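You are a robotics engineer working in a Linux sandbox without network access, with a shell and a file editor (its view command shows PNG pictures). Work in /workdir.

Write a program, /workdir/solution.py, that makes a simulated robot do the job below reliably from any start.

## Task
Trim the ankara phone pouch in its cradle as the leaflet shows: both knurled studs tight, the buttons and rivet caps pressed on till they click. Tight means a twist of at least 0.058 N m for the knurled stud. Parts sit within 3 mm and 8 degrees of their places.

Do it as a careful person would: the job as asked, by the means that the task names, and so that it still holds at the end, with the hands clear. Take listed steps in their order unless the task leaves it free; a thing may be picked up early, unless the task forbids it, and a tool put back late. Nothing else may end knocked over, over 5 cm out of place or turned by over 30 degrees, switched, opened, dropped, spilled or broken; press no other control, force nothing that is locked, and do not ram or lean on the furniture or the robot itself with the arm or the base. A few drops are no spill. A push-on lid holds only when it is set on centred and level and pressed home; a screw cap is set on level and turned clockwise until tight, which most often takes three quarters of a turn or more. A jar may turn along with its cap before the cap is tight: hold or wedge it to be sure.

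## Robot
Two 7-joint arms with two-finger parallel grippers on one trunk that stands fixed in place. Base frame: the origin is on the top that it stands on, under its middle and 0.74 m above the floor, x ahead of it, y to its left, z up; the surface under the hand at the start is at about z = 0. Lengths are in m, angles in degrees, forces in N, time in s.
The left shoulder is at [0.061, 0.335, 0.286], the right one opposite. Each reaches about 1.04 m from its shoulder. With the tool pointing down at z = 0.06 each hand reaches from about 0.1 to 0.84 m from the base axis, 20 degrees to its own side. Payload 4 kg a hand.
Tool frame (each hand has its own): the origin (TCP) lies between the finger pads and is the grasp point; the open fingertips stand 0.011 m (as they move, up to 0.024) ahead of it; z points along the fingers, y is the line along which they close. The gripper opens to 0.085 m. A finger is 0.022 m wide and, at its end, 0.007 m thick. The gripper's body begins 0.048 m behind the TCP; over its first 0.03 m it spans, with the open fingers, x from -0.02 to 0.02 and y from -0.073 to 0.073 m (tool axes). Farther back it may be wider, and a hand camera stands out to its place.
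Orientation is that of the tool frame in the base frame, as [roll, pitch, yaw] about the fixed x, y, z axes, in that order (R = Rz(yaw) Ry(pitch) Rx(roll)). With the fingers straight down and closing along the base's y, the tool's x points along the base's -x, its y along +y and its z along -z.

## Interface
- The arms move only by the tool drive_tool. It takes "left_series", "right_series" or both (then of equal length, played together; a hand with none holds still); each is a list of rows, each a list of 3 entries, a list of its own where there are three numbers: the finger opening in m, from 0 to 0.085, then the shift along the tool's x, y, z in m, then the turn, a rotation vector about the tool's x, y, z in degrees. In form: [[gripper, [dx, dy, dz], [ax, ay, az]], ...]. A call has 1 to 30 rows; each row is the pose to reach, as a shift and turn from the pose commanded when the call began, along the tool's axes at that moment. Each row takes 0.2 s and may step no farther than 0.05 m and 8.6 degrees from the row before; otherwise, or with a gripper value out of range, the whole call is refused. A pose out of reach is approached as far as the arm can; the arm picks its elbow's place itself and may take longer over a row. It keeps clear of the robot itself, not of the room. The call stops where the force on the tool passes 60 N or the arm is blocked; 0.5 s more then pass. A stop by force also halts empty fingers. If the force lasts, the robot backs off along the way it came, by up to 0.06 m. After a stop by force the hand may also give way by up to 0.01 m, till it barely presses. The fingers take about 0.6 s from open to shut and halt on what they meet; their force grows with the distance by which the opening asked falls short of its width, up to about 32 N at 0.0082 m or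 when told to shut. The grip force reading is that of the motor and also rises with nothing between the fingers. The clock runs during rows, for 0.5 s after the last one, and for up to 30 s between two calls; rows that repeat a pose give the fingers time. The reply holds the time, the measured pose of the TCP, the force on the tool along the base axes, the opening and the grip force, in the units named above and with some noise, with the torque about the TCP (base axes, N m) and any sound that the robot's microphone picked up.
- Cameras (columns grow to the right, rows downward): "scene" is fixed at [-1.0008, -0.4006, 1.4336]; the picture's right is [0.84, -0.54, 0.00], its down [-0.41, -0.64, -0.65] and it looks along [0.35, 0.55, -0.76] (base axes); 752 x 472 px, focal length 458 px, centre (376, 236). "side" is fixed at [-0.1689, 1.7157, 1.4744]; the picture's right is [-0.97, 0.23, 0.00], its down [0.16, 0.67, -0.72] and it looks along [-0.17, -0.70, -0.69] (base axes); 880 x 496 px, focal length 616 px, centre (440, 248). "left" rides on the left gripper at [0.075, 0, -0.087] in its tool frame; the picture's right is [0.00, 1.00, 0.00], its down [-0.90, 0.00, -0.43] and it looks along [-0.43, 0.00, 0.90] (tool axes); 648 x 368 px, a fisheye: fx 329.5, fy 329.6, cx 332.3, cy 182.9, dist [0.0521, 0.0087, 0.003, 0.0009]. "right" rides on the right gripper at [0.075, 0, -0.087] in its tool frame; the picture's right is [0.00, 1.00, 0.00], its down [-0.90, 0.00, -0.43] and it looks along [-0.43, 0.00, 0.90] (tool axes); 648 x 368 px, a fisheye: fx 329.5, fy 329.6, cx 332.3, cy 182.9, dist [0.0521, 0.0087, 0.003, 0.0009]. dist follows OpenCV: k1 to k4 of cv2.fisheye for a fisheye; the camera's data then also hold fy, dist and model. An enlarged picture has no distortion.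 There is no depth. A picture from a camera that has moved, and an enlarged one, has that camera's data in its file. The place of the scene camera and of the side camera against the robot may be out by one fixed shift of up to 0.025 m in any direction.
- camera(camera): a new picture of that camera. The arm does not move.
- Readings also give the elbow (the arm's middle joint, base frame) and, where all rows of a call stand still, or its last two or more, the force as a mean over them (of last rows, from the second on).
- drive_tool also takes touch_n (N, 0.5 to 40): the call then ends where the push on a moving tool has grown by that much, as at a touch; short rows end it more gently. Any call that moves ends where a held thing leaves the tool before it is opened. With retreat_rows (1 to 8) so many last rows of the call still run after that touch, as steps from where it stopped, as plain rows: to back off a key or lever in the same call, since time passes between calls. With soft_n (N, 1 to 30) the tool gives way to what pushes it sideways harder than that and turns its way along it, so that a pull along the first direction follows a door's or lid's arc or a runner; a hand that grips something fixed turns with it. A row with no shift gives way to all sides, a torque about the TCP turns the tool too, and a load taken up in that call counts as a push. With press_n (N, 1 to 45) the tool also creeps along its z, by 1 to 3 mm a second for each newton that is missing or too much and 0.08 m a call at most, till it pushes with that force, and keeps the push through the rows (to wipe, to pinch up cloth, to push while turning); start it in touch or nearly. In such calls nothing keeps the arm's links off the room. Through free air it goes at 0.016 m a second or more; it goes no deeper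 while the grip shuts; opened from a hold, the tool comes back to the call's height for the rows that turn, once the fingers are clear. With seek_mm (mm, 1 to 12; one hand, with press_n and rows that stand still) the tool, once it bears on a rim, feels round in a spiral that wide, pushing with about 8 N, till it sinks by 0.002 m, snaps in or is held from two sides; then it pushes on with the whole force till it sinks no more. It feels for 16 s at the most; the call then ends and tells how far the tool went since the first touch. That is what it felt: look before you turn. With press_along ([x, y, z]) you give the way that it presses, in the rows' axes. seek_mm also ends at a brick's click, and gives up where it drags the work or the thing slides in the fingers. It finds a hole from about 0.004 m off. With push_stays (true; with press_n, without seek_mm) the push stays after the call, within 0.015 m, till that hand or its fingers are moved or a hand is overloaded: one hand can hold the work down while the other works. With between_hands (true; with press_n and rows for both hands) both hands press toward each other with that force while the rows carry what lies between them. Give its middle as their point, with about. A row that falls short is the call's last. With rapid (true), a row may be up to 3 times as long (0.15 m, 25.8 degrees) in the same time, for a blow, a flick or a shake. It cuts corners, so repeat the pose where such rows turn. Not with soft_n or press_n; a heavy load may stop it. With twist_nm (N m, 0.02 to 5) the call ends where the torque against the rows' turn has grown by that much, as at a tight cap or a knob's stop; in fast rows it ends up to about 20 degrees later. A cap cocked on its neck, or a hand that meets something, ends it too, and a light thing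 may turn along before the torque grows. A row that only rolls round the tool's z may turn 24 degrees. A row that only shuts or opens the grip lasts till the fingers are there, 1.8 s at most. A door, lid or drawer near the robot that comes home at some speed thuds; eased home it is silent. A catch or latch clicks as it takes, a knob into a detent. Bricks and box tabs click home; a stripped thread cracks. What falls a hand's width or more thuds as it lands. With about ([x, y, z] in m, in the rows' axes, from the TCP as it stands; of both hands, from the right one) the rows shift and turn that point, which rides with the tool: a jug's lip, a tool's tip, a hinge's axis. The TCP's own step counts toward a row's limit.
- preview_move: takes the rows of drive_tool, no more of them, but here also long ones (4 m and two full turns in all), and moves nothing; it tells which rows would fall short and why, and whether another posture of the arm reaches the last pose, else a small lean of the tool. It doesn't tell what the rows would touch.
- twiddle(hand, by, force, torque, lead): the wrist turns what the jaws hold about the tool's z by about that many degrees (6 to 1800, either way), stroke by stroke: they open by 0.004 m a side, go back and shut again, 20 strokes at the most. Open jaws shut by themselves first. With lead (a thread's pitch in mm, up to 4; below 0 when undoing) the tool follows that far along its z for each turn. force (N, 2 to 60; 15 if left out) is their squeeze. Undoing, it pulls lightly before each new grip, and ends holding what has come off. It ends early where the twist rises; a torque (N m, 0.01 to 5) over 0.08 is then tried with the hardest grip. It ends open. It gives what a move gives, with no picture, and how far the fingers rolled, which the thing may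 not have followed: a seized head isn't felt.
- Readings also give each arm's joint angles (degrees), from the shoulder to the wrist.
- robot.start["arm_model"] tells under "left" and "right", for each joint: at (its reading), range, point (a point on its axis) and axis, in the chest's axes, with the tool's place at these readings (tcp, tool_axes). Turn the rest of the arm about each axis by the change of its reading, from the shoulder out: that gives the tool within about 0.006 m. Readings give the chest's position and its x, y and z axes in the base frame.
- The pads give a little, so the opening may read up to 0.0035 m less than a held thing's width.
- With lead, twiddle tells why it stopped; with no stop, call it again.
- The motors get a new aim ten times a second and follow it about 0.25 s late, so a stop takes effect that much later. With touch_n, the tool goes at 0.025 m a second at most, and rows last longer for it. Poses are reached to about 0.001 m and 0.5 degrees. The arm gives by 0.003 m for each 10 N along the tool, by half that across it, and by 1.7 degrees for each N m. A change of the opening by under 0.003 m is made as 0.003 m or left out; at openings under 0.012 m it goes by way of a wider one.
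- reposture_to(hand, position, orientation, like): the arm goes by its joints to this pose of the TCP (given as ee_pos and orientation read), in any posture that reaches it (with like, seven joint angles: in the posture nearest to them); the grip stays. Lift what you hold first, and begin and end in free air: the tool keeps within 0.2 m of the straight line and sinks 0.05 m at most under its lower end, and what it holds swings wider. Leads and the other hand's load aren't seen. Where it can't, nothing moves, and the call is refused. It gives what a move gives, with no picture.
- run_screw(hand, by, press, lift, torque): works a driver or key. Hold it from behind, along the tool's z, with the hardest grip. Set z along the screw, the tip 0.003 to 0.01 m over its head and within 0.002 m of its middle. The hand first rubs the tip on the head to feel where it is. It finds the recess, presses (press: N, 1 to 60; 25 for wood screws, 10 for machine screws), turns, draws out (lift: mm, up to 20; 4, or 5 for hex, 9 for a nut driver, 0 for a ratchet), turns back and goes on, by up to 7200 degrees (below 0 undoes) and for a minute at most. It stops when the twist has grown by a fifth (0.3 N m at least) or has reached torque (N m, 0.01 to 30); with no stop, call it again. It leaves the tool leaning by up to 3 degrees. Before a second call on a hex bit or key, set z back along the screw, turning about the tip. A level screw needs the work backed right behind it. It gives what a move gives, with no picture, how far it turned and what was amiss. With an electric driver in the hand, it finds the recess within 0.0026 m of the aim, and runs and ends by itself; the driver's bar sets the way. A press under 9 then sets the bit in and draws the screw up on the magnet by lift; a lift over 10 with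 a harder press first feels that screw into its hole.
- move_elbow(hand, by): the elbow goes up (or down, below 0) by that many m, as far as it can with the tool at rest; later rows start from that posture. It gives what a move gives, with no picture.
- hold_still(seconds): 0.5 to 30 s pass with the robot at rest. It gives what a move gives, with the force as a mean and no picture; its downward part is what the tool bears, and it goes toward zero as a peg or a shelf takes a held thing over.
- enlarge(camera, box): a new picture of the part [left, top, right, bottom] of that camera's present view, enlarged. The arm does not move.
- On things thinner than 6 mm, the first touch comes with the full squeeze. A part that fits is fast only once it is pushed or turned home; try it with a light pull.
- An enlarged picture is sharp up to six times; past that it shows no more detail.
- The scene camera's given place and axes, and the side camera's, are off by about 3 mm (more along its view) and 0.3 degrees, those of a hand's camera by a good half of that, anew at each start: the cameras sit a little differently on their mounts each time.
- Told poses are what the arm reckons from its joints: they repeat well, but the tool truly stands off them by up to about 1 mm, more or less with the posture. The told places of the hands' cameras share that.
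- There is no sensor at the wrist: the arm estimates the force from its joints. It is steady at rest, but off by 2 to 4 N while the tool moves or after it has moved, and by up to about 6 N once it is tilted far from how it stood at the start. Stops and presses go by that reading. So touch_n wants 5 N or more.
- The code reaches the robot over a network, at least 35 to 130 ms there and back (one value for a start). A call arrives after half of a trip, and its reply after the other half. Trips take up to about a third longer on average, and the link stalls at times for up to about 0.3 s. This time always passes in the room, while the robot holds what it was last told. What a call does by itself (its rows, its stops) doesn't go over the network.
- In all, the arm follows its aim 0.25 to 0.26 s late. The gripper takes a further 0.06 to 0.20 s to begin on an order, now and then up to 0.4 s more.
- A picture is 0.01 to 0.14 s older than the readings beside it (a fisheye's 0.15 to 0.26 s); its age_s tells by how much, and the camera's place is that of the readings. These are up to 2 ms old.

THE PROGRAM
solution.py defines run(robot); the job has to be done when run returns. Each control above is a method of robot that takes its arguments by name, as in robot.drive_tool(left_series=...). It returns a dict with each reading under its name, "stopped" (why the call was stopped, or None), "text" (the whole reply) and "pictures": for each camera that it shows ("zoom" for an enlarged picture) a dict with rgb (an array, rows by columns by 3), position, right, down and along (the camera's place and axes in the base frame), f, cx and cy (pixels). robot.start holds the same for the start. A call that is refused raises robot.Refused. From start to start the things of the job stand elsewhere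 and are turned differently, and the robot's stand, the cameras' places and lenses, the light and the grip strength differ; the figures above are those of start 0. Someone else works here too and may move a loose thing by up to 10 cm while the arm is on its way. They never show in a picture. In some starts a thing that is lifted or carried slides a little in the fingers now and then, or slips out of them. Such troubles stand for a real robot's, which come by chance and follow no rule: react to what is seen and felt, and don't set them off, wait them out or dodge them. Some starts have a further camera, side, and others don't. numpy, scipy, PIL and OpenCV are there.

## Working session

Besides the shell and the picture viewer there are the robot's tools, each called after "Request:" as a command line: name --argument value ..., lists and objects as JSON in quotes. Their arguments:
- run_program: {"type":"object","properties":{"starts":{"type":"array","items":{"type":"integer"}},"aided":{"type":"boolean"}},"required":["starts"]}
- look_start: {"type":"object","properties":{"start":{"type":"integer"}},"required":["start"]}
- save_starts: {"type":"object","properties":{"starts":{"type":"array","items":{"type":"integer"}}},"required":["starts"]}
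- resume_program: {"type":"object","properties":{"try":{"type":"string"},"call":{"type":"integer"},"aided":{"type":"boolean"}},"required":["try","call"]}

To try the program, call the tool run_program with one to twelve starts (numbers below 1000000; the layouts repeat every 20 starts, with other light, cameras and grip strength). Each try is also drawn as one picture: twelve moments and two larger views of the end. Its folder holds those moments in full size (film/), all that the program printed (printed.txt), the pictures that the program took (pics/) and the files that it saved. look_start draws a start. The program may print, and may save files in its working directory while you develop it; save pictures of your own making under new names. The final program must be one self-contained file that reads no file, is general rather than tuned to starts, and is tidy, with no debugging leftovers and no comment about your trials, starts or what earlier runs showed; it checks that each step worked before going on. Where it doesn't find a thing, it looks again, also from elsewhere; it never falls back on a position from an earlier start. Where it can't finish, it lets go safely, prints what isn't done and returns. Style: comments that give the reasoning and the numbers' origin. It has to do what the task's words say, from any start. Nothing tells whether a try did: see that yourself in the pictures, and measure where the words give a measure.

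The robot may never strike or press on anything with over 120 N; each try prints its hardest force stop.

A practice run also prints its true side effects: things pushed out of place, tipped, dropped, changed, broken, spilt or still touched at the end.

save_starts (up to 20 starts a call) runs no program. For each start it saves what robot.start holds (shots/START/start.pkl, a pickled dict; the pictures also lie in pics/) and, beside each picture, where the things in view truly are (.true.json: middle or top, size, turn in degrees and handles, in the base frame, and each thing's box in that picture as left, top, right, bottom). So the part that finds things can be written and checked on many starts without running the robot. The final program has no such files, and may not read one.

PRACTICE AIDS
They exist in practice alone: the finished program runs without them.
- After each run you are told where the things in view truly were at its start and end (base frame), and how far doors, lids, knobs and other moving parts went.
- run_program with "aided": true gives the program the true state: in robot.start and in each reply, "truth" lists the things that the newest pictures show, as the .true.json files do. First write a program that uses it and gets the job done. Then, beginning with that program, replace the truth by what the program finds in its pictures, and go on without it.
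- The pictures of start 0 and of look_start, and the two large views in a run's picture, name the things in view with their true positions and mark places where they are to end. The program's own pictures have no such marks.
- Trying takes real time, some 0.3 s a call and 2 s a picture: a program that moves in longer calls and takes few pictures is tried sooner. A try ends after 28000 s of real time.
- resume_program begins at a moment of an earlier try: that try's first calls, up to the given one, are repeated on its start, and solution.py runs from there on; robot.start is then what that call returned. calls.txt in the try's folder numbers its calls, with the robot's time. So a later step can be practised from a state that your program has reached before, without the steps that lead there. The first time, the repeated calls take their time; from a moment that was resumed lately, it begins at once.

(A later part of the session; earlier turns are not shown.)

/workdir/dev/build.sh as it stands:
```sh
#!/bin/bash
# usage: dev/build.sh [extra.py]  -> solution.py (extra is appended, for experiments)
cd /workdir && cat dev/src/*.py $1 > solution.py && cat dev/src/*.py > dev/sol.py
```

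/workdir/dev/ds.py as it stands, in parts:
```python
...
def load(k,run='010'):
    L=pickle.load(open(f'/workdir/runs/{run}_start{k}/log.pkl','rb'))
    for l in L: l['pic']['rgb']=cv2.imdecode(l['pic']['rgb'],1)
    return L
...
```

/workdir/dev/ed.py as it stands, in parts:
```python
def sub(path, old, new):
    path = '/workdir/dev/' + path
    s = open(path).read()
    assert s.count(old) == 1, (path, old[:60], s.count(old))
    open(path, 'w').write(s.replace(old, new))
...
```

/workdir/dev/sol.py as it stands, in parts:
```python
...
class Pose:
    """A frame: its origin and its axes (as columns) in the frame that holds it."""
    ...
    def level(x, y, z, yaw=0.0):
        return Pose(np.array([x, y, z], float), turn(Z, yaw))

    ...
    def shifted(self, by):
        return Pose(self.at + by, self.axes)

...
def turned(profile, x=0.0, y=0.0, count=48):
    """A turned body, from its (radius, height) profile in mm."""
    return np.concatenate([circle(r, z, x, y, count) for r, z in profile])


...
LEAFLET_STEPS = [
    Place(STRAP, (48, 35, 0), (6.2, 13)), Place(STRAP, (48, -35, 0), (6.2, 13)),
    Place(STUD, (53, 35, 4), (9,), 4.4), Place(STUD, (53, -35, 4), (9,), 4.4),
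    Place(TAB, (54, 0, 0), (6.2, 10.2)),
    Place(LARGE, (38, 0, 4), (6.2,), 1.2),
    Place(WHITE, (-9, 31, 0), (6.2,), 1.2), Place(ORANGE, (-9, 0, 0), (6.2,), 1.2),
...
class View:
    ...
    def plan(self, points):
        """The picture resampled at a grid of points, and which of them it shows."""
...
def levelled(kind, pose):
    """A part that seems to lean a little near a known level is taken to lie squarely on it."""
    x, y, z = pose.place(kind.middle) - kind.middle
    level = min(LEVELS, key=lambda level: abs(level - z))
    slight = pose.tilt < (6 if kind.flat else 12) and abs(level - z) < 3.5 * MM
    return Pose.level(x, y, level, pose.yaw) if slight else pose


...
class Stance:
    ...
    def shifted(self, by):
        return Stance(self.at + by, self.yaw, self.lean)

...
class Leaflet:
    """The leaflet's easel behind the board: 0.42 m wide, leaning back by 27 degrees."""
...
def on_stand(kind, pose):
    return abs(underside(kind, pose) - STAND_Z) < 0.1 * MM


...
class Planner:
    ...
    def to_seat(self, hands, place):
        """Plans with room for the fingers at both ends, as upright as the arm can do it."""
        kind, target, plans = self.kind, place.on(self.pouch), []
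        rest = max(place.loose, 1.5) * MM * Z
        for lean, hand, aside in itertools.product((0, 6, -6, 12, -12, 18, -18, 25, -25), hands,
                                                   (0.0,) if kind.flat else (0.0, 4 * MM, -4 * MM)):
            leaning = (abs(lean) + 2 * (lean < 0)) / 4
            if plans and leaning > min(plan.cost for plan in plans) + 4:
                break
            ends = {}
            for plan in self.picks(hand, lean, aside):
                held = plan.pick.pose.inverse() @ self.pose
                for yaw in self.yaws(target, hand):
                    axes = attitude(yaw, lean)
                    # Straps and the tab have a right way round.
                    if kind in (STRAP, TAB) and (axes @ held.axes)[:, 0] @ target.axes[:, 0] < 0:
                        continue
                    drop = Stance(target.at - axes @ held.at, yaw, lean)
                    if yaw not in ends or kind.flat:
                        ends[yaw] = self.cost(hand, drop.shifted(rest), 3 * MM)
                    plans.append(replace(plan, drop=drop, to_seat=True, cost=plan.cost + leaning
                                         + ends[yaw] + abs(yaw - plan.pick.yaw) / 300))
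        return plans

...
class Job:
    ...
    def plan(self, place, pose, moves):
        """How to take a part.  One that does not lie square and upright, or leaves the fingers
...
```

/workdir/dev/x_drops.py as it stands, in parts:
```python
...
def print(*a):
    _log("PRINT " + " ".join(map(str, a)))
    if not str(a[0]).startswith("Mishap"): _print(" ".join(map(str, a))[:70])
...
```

Request:
run_program --starts '[40,41,42,43,44,45]'

```text
start 40: the program ran to its end; ended at 1144 s after 633 calls; force stops 0; side effects: none; picture: runs/023_start40/film.png
truly, at the start (base frame, m): dotted pocket band middle [0.377, 0.34, 0.019], turned -90.0 degrees; yellow closing tab middle [0.287, -0.041, 0.019], turned -90.0 degrees; strap loop middle [0.362, -0.024, 0.019], turned -90.0 degrees; strap loop middle [0.362, -0.119, 0.019], turned -90.0 degrees; knurled stud middle [0.439, 0.242, 0.015], turned -70.0 degrees; knurled stud middle [0.499, 0.212, 0.006], turned 173.0 degrees; rivet cap middle [0.407, 0.415, 0.021], turned -90.0 degrees; rivet cap middle [0.352, 0.415, 0.021], turned -90.0 degrees; large button middle [0.287, -0.115, 0.023], turned -90.0 degrees; green covered button middle [0.272, 0.36, 0.022], turned -90.0 degrees; orange covered button middle [0.272, 0.415, 0.022], turned -90.0 degrees; white covered button middle [0.272, 0.305, 0.022], turned -90.0 degrees; stiffened phone pouch middle [0.302, 0.15, 0.025], turned -90.0 degrees; pouch work board middle [0.342, 0.15, 0.01], turned -90.0 degrees; folded green pouch middle [0.26, 0.75, 0.009], turned -86.0 degrees; pouch leaflet middle [0.624, 0.129, 0.133], turned -89.0 degrees
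truly, at the end (base frame, m): dotted pocket band middle [0.303, 0.209, 0.029], turned -90.0 degrees; yellow closing tab middle [0.303, 0.097, 0.029], turned -89.0 degrees; strap loop middle [0.339, 0.095, 0.029], turned -88.0 degrees; strap loop middle [0.269, 0.094, 0.029], turned -88.0 degrees; knurled stud middle [0.338, 0.098, 0.037], turned -83.0 degrees; knurled stud middle [0.268, 0.098, 0.037], turned 99.0 degrees; rivet cap middle [0.269, 0.209, 0.035], turned -92.0 degrees; rivet cap middle [0.337, 0.209, 0.035], turned -97.0 degrees; large button middle [0.303, 0.113, 0.037], turned -96.0 degrees; green covered button middle [0.272, 0.16, 0.032], turned -105.0 degrees; orange covered button middle [0.303, 0.16, 0.032], turned -90.0 degrees; white covered button middle [0.334, 0.16, 0.032], turned -90.0 degrees; folded green pouch middle [0.26, 0.75, 0.009], turned -86.0 degrees; folded orange pouch middle [0.16, 0.715, 0.009], turned -96.0 degrees; coiled strap middle [0.06, 0.731, 0.009], turned 90.0 degrees; pink mailer right lid wing middle [0.283, 0.943, 0.002], turned to 0.0 degrees (shut 90.0, open 0.0)
truly, parts that move: pink mailer right lid wing turns from 90 (shut) to 0 (open) degrees: 0 at the start, 0 to 0 on the way, 0 at the end
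Mishap: the knurled stud is no longer where it was
The pouch is trimmed.

start 41: the program ran to its end; ended at 1132 s after 609 calls; force stops 0; side effects: none; picture: runs/023_start41/film.png
truly, at the start (base frame, m): dotted pocket band middle [0.377, 0.34, 0.019], turned -90.0 degrees; yellow closing tab middle [0.287, -0.041, 0.019], turned -90.0 degrees; strap loop middle [0.362, -0.024, 0.019], turned -90.0 degrees; strap loop middle [0.362, -0.119, 0.019], turned -90.0 degrees; knurled stud middle [0.221, -0.142, 0.015], turned -71.0 degrees; knurled stud middle [0.402, -0.137, 0.015], turned 8.0 degrees; rivet cap middle [0.407, 0.415, 0.021], turned -90.0 degrees; rivet cap middle [0.352, 0.415, 0.021], turned -90.0 degrees; large button middle [0.287, -0.115, 0.023], turned -90.0 degrees; green covered button middle [0.272, 0.36, 0.022], turned -90.0 degrees; orange covered button middle [0.272, 0.415, 0.022], turned -90.0 degrees; white covered button middle [0.272, 0.305, 0.022], turned -90.0 degrees; pouch leaflet middle [0.61, 0.125, 0.133], turned -86.0 degrees; pouch work board middle [0.342, 0.15, 0.01], turned -90.0 degrees; stiffened phone pouch middle [0.302, 0.15, 0.025], turned -90.0 degrees; folded green pouch middle [0.26, 0.75, 0.009], turned -86.0 degrees
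truly, at the end (base frame, m): dotted pocket band middle [0.304, 0.209, 0.029], turned -90.0 degrees; yellow closing tab middle [0.304, 0.097, 0.029], turned -90.0 degrees; strap loop middle [0.339, 0.094, 0.029], turned -90.0 degrees; strap loop middle [0.269, 0.093, 0.029], turned -90.0 degrees; knurled stud middle [0.339, 0.098, 0.037], turned -82.0 degrees; knurled stud middle [0.269, 0.098, 0.037], turned -16.0 degrees; rivet cap middle [0.27, 0.209, 0.035], turned -87.0 degrees; rivet cap middle [0.338, 0.209, 0.035], turned -92.0 degrees; large button middle [0.304, 0.113, 0.037], turned -90.0 degrees; green covered button middle [0.273, 0.16, 0.032], turned -120.0 degrees; orange covered button middle [0.304, 0.16, 0.032], turned -90.0 degrees; white covered button middle [0.335, 0.16, 0.032], turned -90.0 degrees; folded green pouch middle [0.26, 0.75, 0.009], turned -86.0 degrees; folded orange pouch middle [0.16, 0.715, 0.009], turned -96.0 degrees; coiled strap middle [0.061, 0.731, 0.009], turned 90.0 degrees; pink mailer right lid wing middle [0.283, 0.943, 0.002], turned to 0.0 degrees (shut 90.0, open 0.0)
truly, parts that move: pink mailer right lid wing turns from 90 (shut) to 0 (open) degrees: 0 at the start, 0 to 0 on the way, 0 at the end
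Mishap: the rivet cap is not on its pin
The pouch is trimmed.

start 42: the program ran to its end; ended at 1102 s after 583 calls; force stops 0; side effects: none; picture: runs/023_start42/film.png
truly, at the start (base frame, m): dotted pocket band middle [0.377, 0.34, 0.019], turned -90.0 degrees; yellow closing tab middle [0.287, -0.041, 0.019], turned -90.0 degrees; strap loop middle [0.362, -0.024, 0.019], turned -90.0 degrees; strap loop middle [0.362, -0.119, 0.019], turned -90.0 degrees; knurled stud middle [0.449, -0.135, 0.015], turned -169.0 degrees; knurled stud middle [0.418, -0.16, 0.015], turned -165.0 degrees; rivet cap middle [0.407, 0.415, 0.021], turned -90.0 degrees; rivet cap middle [0.352, 0.415, 0.021], turned -90.0 degrees; large button middle [0.287, -0.115, 0.023], turned -90.0 degrees; green covered button middle [0.272, 0.36, 0.022], turned -90.0 degrees; orange covered button middle [0.272, 0.415, 0.022], turned -90.0 degrees; white covered button middle [0.272, 0.305, 0.022], turned -90.0 degrees; stiffened phone pouch middle [0.302, 0.15, 0.025], turned -90.0 degrees; pouch work board middle [0.342, 0.15, 0.01], turned -90.0 degrees; pouch leaflet middle [0.61, 0.159, 0.133], turned -89.0 degrees; folded green pouch middle [0.26, 0.75, 0.009], turned -86.0 degrees
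truly, at the end (base frame, m): dotted pocket band middle [0.302, 0.209, 0.029], turned -89.0 degrees; yellow closing tab middle [0.303, 0.097, 0.029], turned -89.0 degrees; strap loop middle [0.338, 0.095, 0.029], turned -89.0 degrees; strap loop middle [0.269, 0.094, 0.029], turned -89.0 degrees; knurled stud middle [0.338, 0.099, 0.037], turned -171.0 degrees; knurled stud middle [0.268, 0.098, 0.037], turned -177.0 degrees; rivet cap middle [0.268, 0.209, 0.035], turned -86.0 degrees; rivet cap middle [0.336, 0.21, 0.035], turned -90.0 degrees; large button middle [0.303, 0.113, 0.037], turned -90.0 degrees; green covered button middle [0.272, 0.16, 0.032], turned -119.0 degrees; orange covered button middle [0.303, 0.16, 0.032], turned -90.0 degrees; white covered button middle [0.334, 0.161, 0.032], turned -88.0 degrees; folded green pouch middle [0.26, 0.75, 0.009], turned -86.0 degrees; folded orange pouch middle [0.16, 0.715, 0.009], turned -96.0 degrees; coiled strap middle [0.06, 0.731, 0.009], turned 90.0 degrees; pink mailer right lid wing middle [0.283, 0.943, 0.002], turned to 0.0 degrees (shut 90.0, open 0.0)
truly, parts that move: pink mailer right lid wing turns from 90 (shut) to 0 (open) degrees: 0 at the start, 0 to 0 on the way, 0 at the end
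The pouch is trimmed.

start 43: the program ran to its end; ended at 1062 s after 584 calls; force stops 0; side effects: none; picture: runs/023_start43/film.png
truly, at the start (base frame, m): dotted pocket band middle [0.377, 0.34, 0.019], turned -90.0 degrees; yellow closing tab middle [0.287, -0.041, 0.019], turned -90.0 degrees; strap loop middle [0.362, -0.024, 0.019], turned -90.0 degrees; strap loop middle [0.362, -0.119, 0.019], turned -90.0 degrees; knurled stud middle [0.227, 0.093, 0.015], turned 78.0 degrees; knurled stud middle [0.47, -0.208, 0.006], turned -110.0 degrees; rivet cap middle [0.407, 0.415, 0.021], turned -90.0 degrees; rivet cap middle [0.352, 0.415, 0.021], turned -90.0 degrees; large button middle [0.287, -0.115, 0.023], turned -90.0 degrees; green covered button middle [0.272, 0.36, 0.022], turned -90.0 degrees; orange covered button middle [0.272, 0.415, 0.022], turned -90.0 degrees; white covered button middle [0.272, 0.305, 0.022], turned -90.0 degrees; stiffened phone pouch middle [0.302, 0.15, 0.025], turned -90.0 degrees; folded green pouch middle [0.26, 0.75, 0.009], turned -86.0 degrees; pouch leaflet middle [0.602, 0.142, 0.133], turned -94.0 degrees; pouch work board middle [0.342, 0.15, 0.01], turned -90.0 degrees
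truly, at the end (base frame, m): dotted pocket band middle [0.304, 0.209, 0.029], turned -90.0 degrees; yellow closing tab middle [0.304, 0.097, 0.029], turned -91.0 degrees; strap loop middle [0.338, 0.093, 0.029], turned -91.0 degrees; strap loop middle [0.268, 0.093, 0.029], turned -90.0 degrees; knurled stud middle [0.339, 0.097, 0.037], turned 51.0 degrees; knurled stud middle [0.269, 0.097, 0.037], turned -129.0 degrees; rivet cap middle [0.27, 0.208, 0.035], turned -88.0 degrees; rivet cap middle [0.338, 0.208, 0.035], turned -90.0 degrees; large button middle [0.304, 0.112, 0.037], turned -90.0 degrees; green covered button middle [0.273, 0.159, 0.032], turned -121.0 degrees; orange covered button middle [0.304, 0.159, 0.032], turned -91.0 degrees; white covered button middle [0.335, 0.159, 0.032], turned -89.0 degrees; folded green pouch middle [0.26, 0.75, 0.009], turned -86.0 degrees; folded orange pouch middle [0.16, 0.715, 0.009], turned -96.0 degrees; coiled strap middle [0.06, 0.731, 0.009], turned 90.0 degrees; pink mailer right lid wing middle [0.283, 0.943, 0.002], turned to 0.0 degrees (shut 90.0, open 0.0)
truly, parts that move: pink mailer right lid wing turns from 90 (shut) to 0 (open) degrees: 0 at the start, 0 to 0 on the way, 0 at the end
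The pouch is trimmed.

start 44: the program ran to its end; ended at 1115 s after 571 calls; force stops 0; side effects: none; picture: runs/023_start44/film.png
truly, at the start (base frame, m): dotted pocket band middle [0.327, 0.39, 0.019], turned -90.0 degrees; yellow closing tab middle [0.237, 0.009, 0.019], turned -90.0 degrees; strap loop middle [0.312, 0.026, 0.019], turned -90.0 degrees; strap loop middle [0.312, -0.069, 0.019], turned -90.0 degrees; knurled stud middle [0.176, -0.193, 0.006], turned 97.0 degrees; knurled stud middle [0.146, 0.152, 0.006], turned 167.0 degrees; rivet cap middle [0.357, 0.465, 0.021], turned -90.0 degrees; rivet cap middle [0.302, 0.465, 0.021], turned -90.0 degrees; large button middle [0.237, -0.065, 0.023], turned -90.0 degrees; green covered button middle [0.222, 0.41, 0.022], turned -90.0 degrees; orange covered button middle [0.222, 0.465, 0.022], turned -90.0 degrees; white covered button middle [0.222, 0.355, 0.022], turned -90.0 degrees; pouch leaflet middle [0.544, 0.25, 0.133], turned -90.0 degrees; pouch work board middle [0.292, 0.2, 0.01], turned -90.0 degrees; stiffened phone pouch middle [0.252, 0.2, 0.025], turned -90.0 degrees; folded green pouch middle [0.21, 0.8, 0.009], turned -86.0 degrees
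truly, at the end (base frame, m): dotted pocket band middle [0.252, 0.26, 0.029], turned -90.0 degrees; yellow closing tab middle [0.253, 0.148, 0.029], turned -89.0 degrees; strap loop middle [0.287, 0.145, 0.029], turned -90.0 degrees; strap loop middle [0.219, 0.144, 0.029], turned -89.0 degrees; knurled stud middle [0.218, 0.148, 0.037], turned 86.0 degrees; knurled stud middle [0.288, 0.149, 0.037], turned 152.0 degrees; rivet cap middle [0.218, 0.259, 0.035], turned -102.0 degrees; rivet cap middle [0.286, 0.26, 0.035], turned -75.0 degrees; large button middle [0.253, 0.163, 0.037], turned -90.0 degrees; green covered button middle [0.222, 0.21, 0.032], turned -164.0 degrees; orange covered button middle [0.253, 0.21, 0.032], turned -91.0 degrees; white covered button middle [0.284, 0.211, 0.032], turned -90.0 degrees; folded green pouch middle [0.21, 0.8, 0.009], turned -86.0 degrees; folded orange pouch middle [0.11, 0.765, 0.009], turned -96.0 degrees
The pouch is trimmed.

start 45: the program ran to its end; ended at 1067 s after 586 calls; force stops 0; side effects: none; picture: runs/023_start45/film.png
truly, at the start (base frame, m): dotted pocket band middle [0.377, 0.39, 0.019], turned -90.0 degrees; yellow closing tab middle [0.287, 0.009, 0.019], turned -90.0 degrees; strap loop middle [0.362, 0.026, 0.019], turned -90.0 degrees; strap loop middle [0.362, -0.069, 0.019], turned -90.0 degrees; knurled stud middle [0.134, 0.004, 0.006], turned -68.0 degrees; knurled stud middle [0.409, -0.101, 0.015], turned -65.0 degrees; rivet cap middle [0.407, 0.465, 0.021], turned -90.0 degrees; rivet cap middle [0.352, 0.465, 0.021], turned -90.0 degrees; large button middle [0.287, -0.065, 0.023], turned -90.0 degrees; green covered button middle [0.272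, 0.41, 0.022], turned -90.0 degrees; orange covered button middle [0.272, 0.465, 0.022], turned -90.0 degrees; white covered button middle [0.272, 0.355, 0.022], turned -90.0 degrees; stiffened phone pouch middle [0.302, 0.2, 0.025], turned -90.0 degrees; pouch work board middle [0.342, 0.2, 0.01], turned -90.0 degrees; pouch leaflet middle [0.609, 0.196, 0.133], turned -92.0 degrees
truly, at the end (base frame, m): dotted pocket band middle [0.303, 0.259, 0.029], turned -90.0 degrees; yellow closing tab middle [0.303, 0.148, 0.029], turned -89.0 degrees; strap loop middle [0.339, 0.145, 0.029], turned -87.0 degrees; strap loop middle [0.268, 0.145, 0.029], turned -90.0 degrees; knurled stud middle [0.338, 0.149, 0.037], turned -84.0 degrees; knurled stud middle [0.268, 0.148, 0.037], turned -82.0 degrees; rivet cap middle [0.269, 0.259, 0.035], turned -89.0 degrees; rivet cap middle [0.337, 0.26, 0.035], turned -90.0 degrees; large button middle [0.303, 0.164, 0.037], turned -90.0 degrees; green covered button middle [0.272, 0.21, 0.032], turned -89.0 degrees; orange covered button middle [0.303, 0.211, 0.032], turned -90.0 degrees; white covered button middle [0.334, 0.211, 0.032], turned -90.0 degrees; folded green pouch middle [0.26, 0.8, 0.009], turned -86.0 degrees; folded orange pouch middle [0.16, 0.765, 0.009], turned -96.0 degrees; coiled strap middle [0.06, 0.781, 0.009], turned 90.0 degrees
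The pouch is trimmed.
```

```bash
cd /workdir; ls runs/023_start40
```

```text
calls.txt
film
film.png
pics
printed.txt
solution.py
state.pkl
state2.pkl
trace.txt
views.pkl
```

```bash
cd /workdir; for s in 40 41; do n=$(grep -an Mishap runs/023_start$s/trace.txt | head -1 | cut -d: -f1); sed -n "$((n-12)),$((n+22))p" runs/023_start$s/trace.txt | cut -c1-170; echo; done
```

```text
 180   390    twiddle {'by': 720, 'force': 20, 'torque': 0.11, 'lead': 0.7} z=[0.3378, 0.0983, 0.0611] F=[0.4, 1.1, -1.1] heard=None rolled=12.0 stop=the twist at the wri
 188   401    feel_top  R knurled35 -> -0.6735
 189   402 > fit  knurled-35
 189   402  > inspect  knurled [494.5, 212.5, 11.0]
 195   412   measure [V,V] [V,V] knurled [494.5, 212.5, 11.0] -> P(498.2,211.3,0.0 y0.0 t0.0) cpu3.4 q=0.57,0.49
 195   412  inspect  -> P(498.2,211.3,0.0 y0.0 t0.0)
 195   412  draw_out  knurled P(498.2,211.3,0.0 y0.0 t0.0) -> False
 197   420  choose  plans2240 -> Plan(0.8 right S(498.2,211.3,26.5 y-15 l0) S(267.9,97.8,57.8 y-75 l0) a0)
 197   420  > grip  Plan(0.8 right S(498.2,211.3,26.5 y-15 l0) S(267.9,97.8,57.8 y-75 l0) a0) knurled P(498.2,211.3,0.0 y0.0 t0.0)
 199   425   refit  R knurled P(498.2,211.3,0.0 y0.0 t0.0) 0.0045 -> None q=0.25
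 199   425  !! grip Trouble: the knurled stud is no longer where it was
 199   425 !! fit Trouble: the knurled stud is no longer where it was
 199   425 PRINT Mishap: the knurled stud is no longer where it was
 199   425 > free_hands 
 202   432 > survey 
 233   454   loose pocket (375,337) (264,-137)
 233   454   loose closing (285,-44)
 233   454   loose large (288,-116) (261,235) (340,238)
 233   454   loose white (270,304) (520,-77) (319,49) (243,104) (519,-19)
 233   454   loose orange (271,415) (327,479)
 233   454   loose green (271,359)
 233   454   loose knurled (487,151) (478,137)
 233   454   loose rivet (346,410) (403,415) (241,106) (354,424) (396,401)
 233   454 > fit  knurled-35
 237   473  locate True P(300.3,150.2,26.9 y-89.5 t0.0) 91/139
 238   473  sits  R knurled-35 -> False q=0.47
 238   473  > inspect  knurled [265.8, 96.9, 36.9]
 245   483   locate True P(300.6,148.7,27.0 y-89.8 t0.0) 165/247
 245   483   measure [V,V] [V,V] knurled [265.8, 96.9, 36.9] -> None
 245   483  > inspect  knurled [487.2, 150.9, 11.0]
 250   488   measure [V,V] [V,V] knurled [487.2, 150.9, 11.0] -> P(490.8,150.4,0.0 y0.0 t0.0) cpu3.4 q=0.52,0.35
 250   488  inspect  -> P(490.8,150.4,0.0 y0.0 t0.0)
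 250   488  draw_out  knurled P(490.8,150.4,0.0 y0.0 t0.0) -> False
 252   497  choose  plans4480 -> Plan(1.1 right S(490.8,150.4,26.5 y-15 l0) S(265.8,95.6,57.5 y-75 l0) a0)
 252   497  > grip  Plan(1.1 right S(490.8,150.4,26.5 y-15 l0) S(265.8,95.6,57.5 y-75 l0) a0) knurled P(490.8,150.4,0.0 y0.0 t0.0)

 537  1041  > grip  Plan(1.6 left S(405.7,412.3,41.4 y-105 l6) S(268.2,206.6,55.5 y-105 l6) a0) rivet P(406.3,414.3,17.0 y0.0 t0.0)
 539  1049   refit  L rivet P(406.3,414.3,17.0 y0.0 t0.0) 0.0045 -> P(406.8,415.0,17.0 y0.0 t0.0) q=0.71
 542  1053   hold L -> None at [406.3, 415.2, 17.0] mount [0.3, 0.6, 1.7] gap 13.6 F 19 W [1.2, -0.3, -0.3] held [0.2, -0.0, 19.9]
 543  1053   refit  L rivet P(406.3,415.2,17.0 y0.0 t0.0) 0.0025 -> P(405.8,415.1,17.0 y0.0 t0.0) q=0.70
 544  1055  > set_down  L rivet-34 S(268.2,206.6,55.5 y-105 l6)
 545  1059   hold L -> None at [268.4, 208.3, 41.9] mount [0.3, 1.1, 1.7] gap 13.6 F 19 W [0.4, 0.5, -0.4] held [0.2, -0.0, 19.9]
 546  1059   locate True P(303.8,150.7,27.2 y-89.9 t0.0) 404/592
 553  1066    hold L -> None at [270.0, 208.7, 32.8] mount [0.3, 1.1, 1.7] gap 13.6 F 18 W [-0.1, -0.1, 0.7] held [0.2, -0.0, 19.9]
 553  1066   lower  L rivet-34 [269.7, 208.6, 31.2] -> True
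 559  1076  locate True P(303.4,149.9,26.6 y-90.0 t0.0) 747/913
 560  1076  sits  R rivet-34 -> False q=0.42
 560  1076 !! fit Trouble: the rivet cap is not on its pin
 560  1076 PRINT Mishap: the rivet cap is not on its pin
 560  1076 > free_hands 
 561  1080 > survey 
 592  1103   loose rivet (272,222) (269,193) (276,207) (243,193) (242,111)
 592  1103 > fit  rivet-34
 596  1113  locate True P(303.6,150.1,27.1 y-90.0 t0.0) 750/940
 597  1113  sits  R rivet-34 -> True q=0.82
 597  1113  > fasten  R rivet-34
 603  1122   feel_top  R rivet-34 -> 0.8692
 603  1122   > press_home  R rivet-34
 604  1124    drive_tool {'press_n': 25, 'press_along': [0.0, 0.0, 1.0]} z=[0.2693, 0.2094, 0.0628] F=[-4.7, -7.4, 24.8] heard=snap rolled=None stop=None
 606  1126 > free_hands 
 609  1132 PRINT The pouch is trimmed.
```

```bash
cd /workdir; ls shots/0/pics | head -20; python3 - <<'EOF'
import json,glob
for f in sorted(glob.glob('/workdir/shots/0/pics/*.true.json'))[:4]:
    d=json.load(open(f))
    L=d if isinstance(d,list) else d.get('things',d)
    for t in L:
        if 'green cov' in t['name'] or 'large' in t['name'] or 'strap loop' in t['name']: print(f[-22:],t)
    if not isinstance(d,list): print({k:v for k,v in d.items() if k!='things'})
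EOF
grep -ah "choose" runs/023_start4[0-5]/trace.txt | sed 's/.*Plan(//' | awk '{print $1,$2,$4,$5,$7,$8,$9}' | paste - - - - | head -20
```

```text
000_left.json
000_left.png
000_left.true.json
000_right.json
000_right.png
000_right.true.json
000_scene.json
000_scene.png
000_scene.true.json
000_side.json
000_side.png
000_side.true.json
ics/000_left.true.json {'name': 'strap loop', 'centre': [0.362, -0.024, 0.019], 'size': [0.066, 0.028, 0.004], 'yaw': -90.0, 'tilt': 0, 'foot_top_z': [0.017, 0.021], 'box': [-20, 52, 10, 77]}
ics/000_left.true.json {'name': 'strap loop', 'centre': [0.362, -0.119, 0.019], 'size': [0.066, 0.028, 0.004], 'yaw': -90.0, 'tilt': 0, 'foot_top_z': [0.017, 0.021], 'box': [-49, 61, -23, 85]}
ics/000_left.true.json {'name': 'large button', 'centre': [0.287, -0.115, 0.023], 'size': [0.027, 0.027, 0.011], 'yaw': -90.0, 'tilt': 0, 'foot_top_z': [0.017, 0.028], 'box': [-55, 17, -36, 43]}
ics/000_left.true.json {'name': 'green covered button', 'centre': [0.272, 0.36, 0.022], 'size': [0.021, 0.021, 0.01], 'yaw': -90.0, 'tilt': 0, 'foot_top_z': [0.017, 0.027], 'box': [189, -61, 212, -38]}
{'time_s': 0.0}
cs/000_right.true.json {'name': 'strap loop', 'centre': [0.362, -0.024, 0.019], 'size': [0.066, 0.028, 0.004], 'yaw': -90.0, 'tilt': 0, 'foot_top_z': [0.017, 0.021], 'box': [254, 77, 307, 99]}
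cs/000_right.true.json {'name': 'strap loop', 'centre': [0.362, -0.119, 0.019], 'size': [0.066, 0.028, 0.004], 'yaw': -90.0, 'tilt': 0, 'foot_top_z': [0.017, 0.021], 'box': [182, 80, 232, 103]}
cs/000_right.true.json {'name': 'large button', 'centre': [0.287, -0.115, 0.023], 'size': [0.027, 0.027, 0.011], 'yaw': -90.0, 'tilt': 0, 'foot_top_z': [0.017, 0.028], 'box': [190, 18, 215, 43]}
cs/000_right.true.json {'name': 'green covered button', 'centre': [0.272, 0.36, 0.022], 'size': [0.021, 0.021, 0.01], 'yaw': -90.0, 'tilt': 0, 'foot_top_z': [0.017, 0.027], 'box': [564, 26, 582, 46]}
{'time_s': 0.0}
cs/000_scene.true.json {'name': 'strap loop', 'centre': [0.362, -0.024, 0.019], 'size': [0.066, 0.028, 0.004], 'yaw': -90.0, 'tilt': 0, 'foot_top_z': [0.017, 0.021], 'box': [608, 258, 624, 271]}
cs/000_scene.true.json {'name': 'strap loop', 'centre': [0.362, -0.119, 0.019], 'size': [0.066, 0.028, 0.004], 'yaw': -90.0, 'tilt': 0, 'foot_top_z': [0.017, 0.021], 'box': [629, 275, 646, 288]}
cs/000_scene.true.json {'name': 'large button', 'centre': [0.287, -0.115, 0.023], 'size': [0.027, 0.027, 0.011], 'yaw': -90.0, 'tilt': 0, 'foot_top_z': [0.017, 0.028], 'box': [620, 286, 628, 293]}
cs/000_scene.true.json {'name': 'green covered button', 'centre': [0.272, 0.36, 0.022], 'size': [0.021, 0.021, 0.01], 'yaw': -90.0, 'tilt': 0, 'foot_top_z': [0.017, 0.027]}
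{'time_s': 0.0}
ics/000_side.true.json {'name': 'strap loop', 'centre': [0.362, -0.024, 0.019], 'size': [0.066, 0.028, 0.004], 'yaw': -90.0, 'tilt': 0, 'foot_top_z': [0.017, 0.021], 'box': [174, 238, 182, 251]}
ics/000_side.true.json {'name': 'strap loop', 'centre': [0.362, -0.119, 0.019], 'size': [0.066, 0.028, 0.004], 'yaw': -90.0, 'tilt': 0, 'foot_top_z': [0.017, 0.021], 'box': [176, 221, 183, 233]}
ics/000_side.true.json {'name': 'large button', 'centre': [0.287, -0.115, 0.023], 'size': [0.027, 0.027, 0.011], 'yaw': -90.0, 'tilt': 0, 'foot_top_z': [0.017, 0.028], 'box': [197, 220, 205, 227]}
ics/000_side.true.json {'name': 'green covered button', 'centre': [0.272, 0.36, 0.022], 'size': [0.021, 0.021, 0.01], 'yaw': -90.0, 'tilt': 0, 'foot_top_z': [0.017, 0.027], 'box': [196, 319, 203, 326]}
{'time_s': 0.0}
0.0 right y-90 l0) y-90 l0) a0)	0.0 right y-90 l0) y-90 l0) a0)	0.0 right y-135 l0) y-134 l0) a0)	0.8 right y-15 l0) y-75 l0) a0)
1.1 right y-15 l0) y-75 l0) a0)	0.0 left y-180 l0) y-179 l0) a0)	0.0 left y-175 l0) y-180 l0) a0)	0.0 right y-135 l0) y-135 l0) a0)
2.0 left y-165 l-6) y-165 l-6) a0)	1.6 right y-150 l6) y-165 l6) a0)	4.4 left y-180 l0) y-179 l0) a0)	0.0 left y-165 l0) y-165 l0) a0)
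1.6 left y-105 l6) y-105 l6) a0)	0.0 right y-90 l0) y-90 l0) a0)	0.0 right y-90 l0) y-90 l0) a0)	0.0 left y-165 l0) y-165 l0) a0)
0.0 left y-165 l0) y-165 l0) a0)	0.0 left y-180 l0) y-179 l0) a0)	0.0 left y-165 l0) y-165 l0) a0)	0.0 right y-135 l0) y-135 l0) a0)
2.0 left y-165 l-6) y-165 l-6) a0)	1.6 right y-135 l6) y-165 l6) a0)	4.4 left y-180 l0) y-180 l0) a0)	0.0 left y-165 l0) y-165 l0) a0)
1.6 left y-105 l6) y-105 l6) a0)	0.0 right y-90 l0) y-90 l0) a0)	0.0 right y-90 l0) y-90 l0) a0)	0.0 right y-135 l0) y-135 l0) a0)
0.0 left y-165 l0) y-165 l0) a0)	0.0 left y-180 l0) y-179 l0) a0)	0.0 left y-165 l0) y-164 l0) a0)	0.0 right y-135 l0) y-134 l0) a0)
2.0 left y-165 l-6) y-164 l-6) a0)	1.6 right y-135 l6) y-164 l6) a0)	4.4 left y-180 l0) y-179 l0) a0)	0.0 left y-165 l0) y-164 l0) a0)
1.6 left y-105 l6) y-104 l6) a0)	0.0 right y-90 l0) y-90 l0) a0)	0.0 right y-90 l0) y-90 l0) a0)	0.0 left y-180 l0) y-180 l0) a0)
0.0 right y-135 l0) y-135 l0) a0)	0.0 left y-180 l0) y-179 l0) a0)	0.0 left y-165 l0) y-164 l0) a0)	0.0 right y-135 l0) y-134 l0) a0)
2.0 left y-165 l-6) y-165 l-6) a0)	1.6 right y-135 l6) y-164 l6) a0)	4.4 left y-180 l0) y-180 l0) a0)	0.0 left y-165 l0) y-165 l0) a0)
1.6 left y-105 l6) y-105 l6) a0)	0.0 right y-90 l0) y-90 l0) a0)	0.0 right y-90 l0) y-90 l0) a0)	0.0 right y-180 l0) y-180 l0) a0)
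1.5 left y-120 l6) y-120 l6) a0)	0.0 left y-181 l0) y-179 l0) a0)	0.0 left y-165 l0) y-164 l0) a0)	1.5 right y-135 l6) y-134 l6) a0)
4.8 left y-163 l-12) y-164 l-12) a-4)	4.6 right y-105 l12) y-179 l12) a4)	7.9 left y-180 l-12) y-179 l-12) a0)	2.0 left y-90 l6) y-74 l6) a0)
6.4 left y-150 l-18) y-164 l-18) a-4)	0.0 right y-90 l0) y-90 l0) a0)	0.0 right y-90 l0) y-90 l0) a0)	0.0 right y-135 l0) y-135 l0) a0)
0.0 right y-135 l0) y-135 l0) a0)	0.0 left y-180 l0) y-179 l0) a0)	0.0 left y-165 l0) y-164 l0) a0)	1.5 right y-135 l6) y-134 l6) a0)
2.0 left y-165 l-6) y-164 l-6) a0)	2.0 left y-165 l-6) y-164 l-6) a0)	6.4 left y-180 l-6) y-179 l-6) a0)	0.0 left y-165 l0) y-164 l0) a0)
2.0 left y-180 l-6) y-179 l-6) a0)			
```

View /workdir/runs/023_start44/film.png

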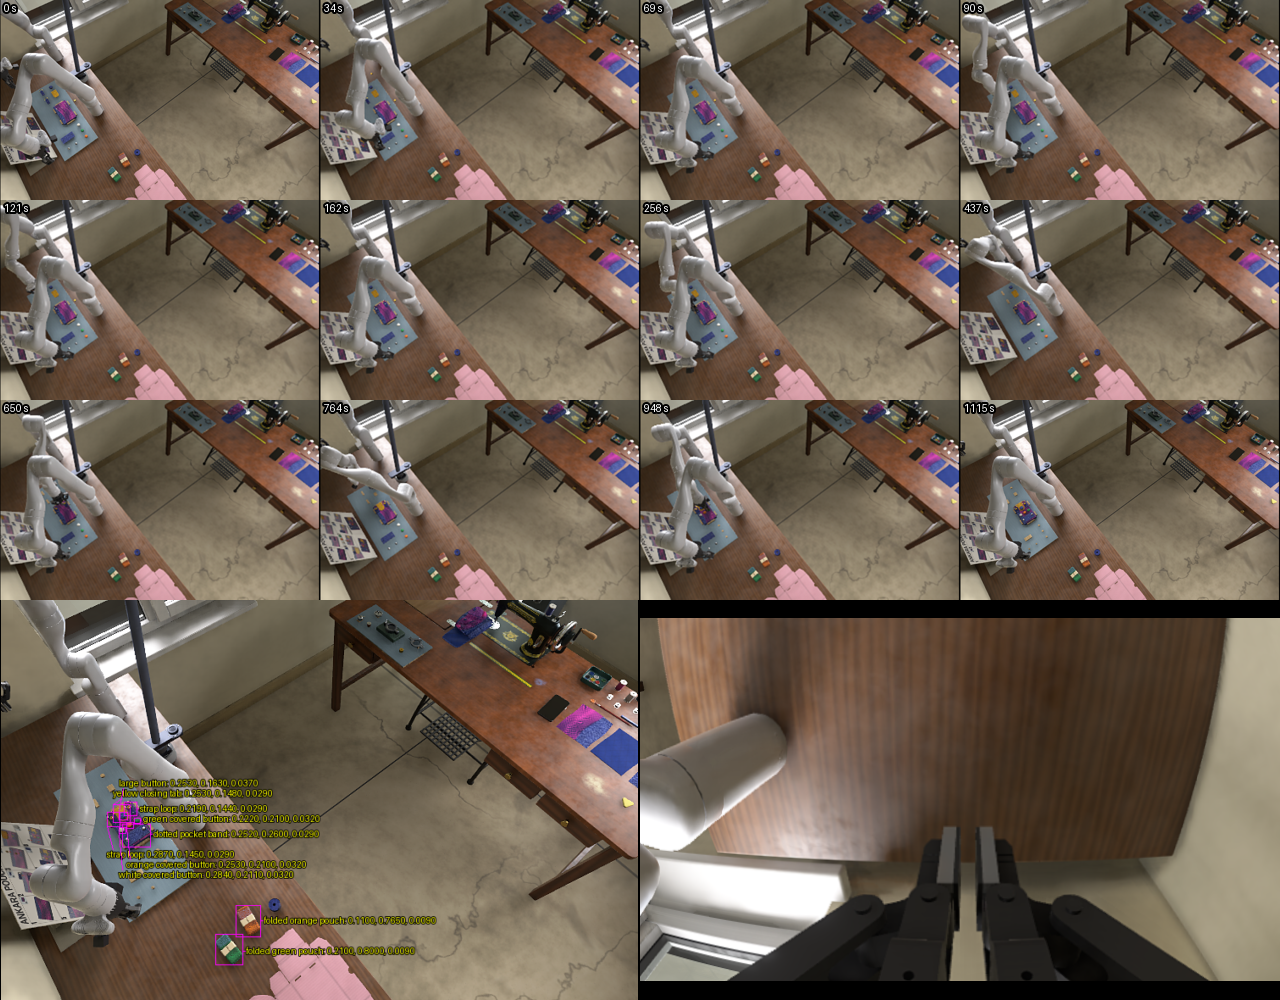

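```bash
cd /workdir
python3 - <<'EOF'
import sys; sys.path.insert(0,'/workdir/dev')
from ed import *
P='src/50_plan.py'
sub(P,'''                    plans.append(replace(plan, drop=drop, to_seat=True, cost=plan.cost + leaning
                                         + ends[yaw] + abs(yaw - plan.pick.yaw) / 300))
''','''                    # A button or cap lies on its stand as it is to sit, so it is better not turned.
                    twist = abs(yaw - plan.pick.yaw)
                    turning = twist / 300 + 4 * (kind.snaps and twist > 8 and on_stand(kind, self.pose))
                    plans.append(replace(plan, drop=drop, to_seat=True,
                                         cost=plan.cost + leaning + ends[yaw] + turning))
''')
sub('src/25_find.py','''    return Pose.level(x, y, level, pose.yaw) if slight else pose
''','''    return Pose.level(x, y, level, pose.yaw if kind.flat else 0.0) if slight else pose
''')
EOF
bash dev/build.sh
cat > dev/t_nom.py <<'EOF'
import sys,time,pickle,types; sys.path.insert(0,'/workdir/dev')
from sol import *
def f(s): return "y%.0f l%.0f"%(s.yaw,s.lean)
for st,(dx,dy) in ((0,(0,0)),(4,(-.05,.05)),(5,(0,.05)),(7,(0,.1)),(11,(-.05,0))):
    R=types.SimpleNamespace(start=pickle.load(open(f'/workdir/shots/{st}/start.pkl','rb')))
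    job=Job(R); job.pouch=types.SimpleNamespace(pose=Pose.level(.302+dx,.15+dy,.027,-89.7))
    job.leaflet=Leaflet.__new__(Leaflet); job.leaflet.foot=Pose.level(.54+dx,.15+dy,0)
    job.in_reach=lambda *a: True
    at=[(.362,-.021,-90),(.362,-.116,-90),None,None,(.287,-.041,-90),(.287,-.115,0),(.272,.305,0),(.272,.415,0),(.272,.36,0),(.377,.34,-90),(.352,.415,0),(.407,.415,0)]
    poses=[a and Pose.level(a[0]+dx,a[1]+dy,.017,a[2]) for a in at]
    out=[]
    for i,(place,pose) in enumerate(zip(LEAFLET_STEPS,poses)):
        job.loose={}
        for p2,q in list(zip(LEAFLET_STEPS,poses))[i+1:]:
            if q: job.loose.setdefault(p2.kind,[]).append(q.shifted(.004*Z))
        if pose and i>4:
            p=job.plan(place,pose,0); out.append("%s %.1f %s %s>%.0f a%.0f"%(place.kind.name[:3],p.cost,p.hand.side[0],f(p.pick),p.drop.yaw,p.aside*1e3))
        job.done.append(place)
    print(st," | ".join(out))
EOF
python3 dev/t_nom.py
```

```text
0 lar 0.0 l y-165 l0>-165 a0 | whi 0.0 r y-135 l0>-135 a0 | ora 2.0 l y-165 l-6>-165 a0 | gre 2.8 r y-150 l6>-150 a-4 | poc 4.4 l y-180 l0>-180 a0 | riv 0.0 l y-165 l0>-165 a0 | riv 1.6 l y-105 l6>-105 a0
4 lar 0.0 l y-165 l0>-165 a0 | whi 1.5 r y-135 l6>-135 a0 | ora 4.8 l y-165 l-12>-165 a-4 | gre 6.3 l y-165 l-18>-165 a-4 | poc 7.9 l y-180 l-12>-180 a0 | riv 1.8 l y-90 l6>-90 a0 | riv 6.3 l y-165 l-18>-165 a-4
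5 lar 0.0 l y-165 l0>-165 a0 | whi 1.5 r y-135 l6>-135 a0 | ora 2.0 l y-165 l-6>-165 a0 | gre 2.0 l y-165 l-6>-165 a0 | poc 6.4 l y-180 l-6>-180 a0 | riv 0.0 l y-165 l0>-165 a0 | riv 2.0 l y-180 l-6>-180 a0
7 lar 0.0 l y-165 l0>-165 a0 | whi 3.3 l y-165 l-6>-165 a4 | ora 1.3 l y-180 l0>-180 a4 | gre 2.0 l y-195 l-6>-195 a0 | poc 6.4 l y-180 l-6>-180 a0 | riv 0.0 l y-165 l0>-165 a0 | riv 3.5 l y-165 l-12>-165 a0
11 lar 0.0 l y-165 l0>-165 a0 | whi 0.0 r y-135 l0>-135 a0 | ora 6.3 l y-165 l-18>-165 a-4 | gre 1.5 r y-165 l6>-165 a0 | poc 6.4 l y-180 l-6>-180 a0 | riv 0.0 l y-165 l0>-165 a0 | riv 3.5 l y-180 l-12>-180 a0
```

```bash
cd /workdir; bash dev/build.sh dev/trace.py; rm -rf dev/src_v9; cp -r dev/src dev/src_v9
```

```text
(no output)
```

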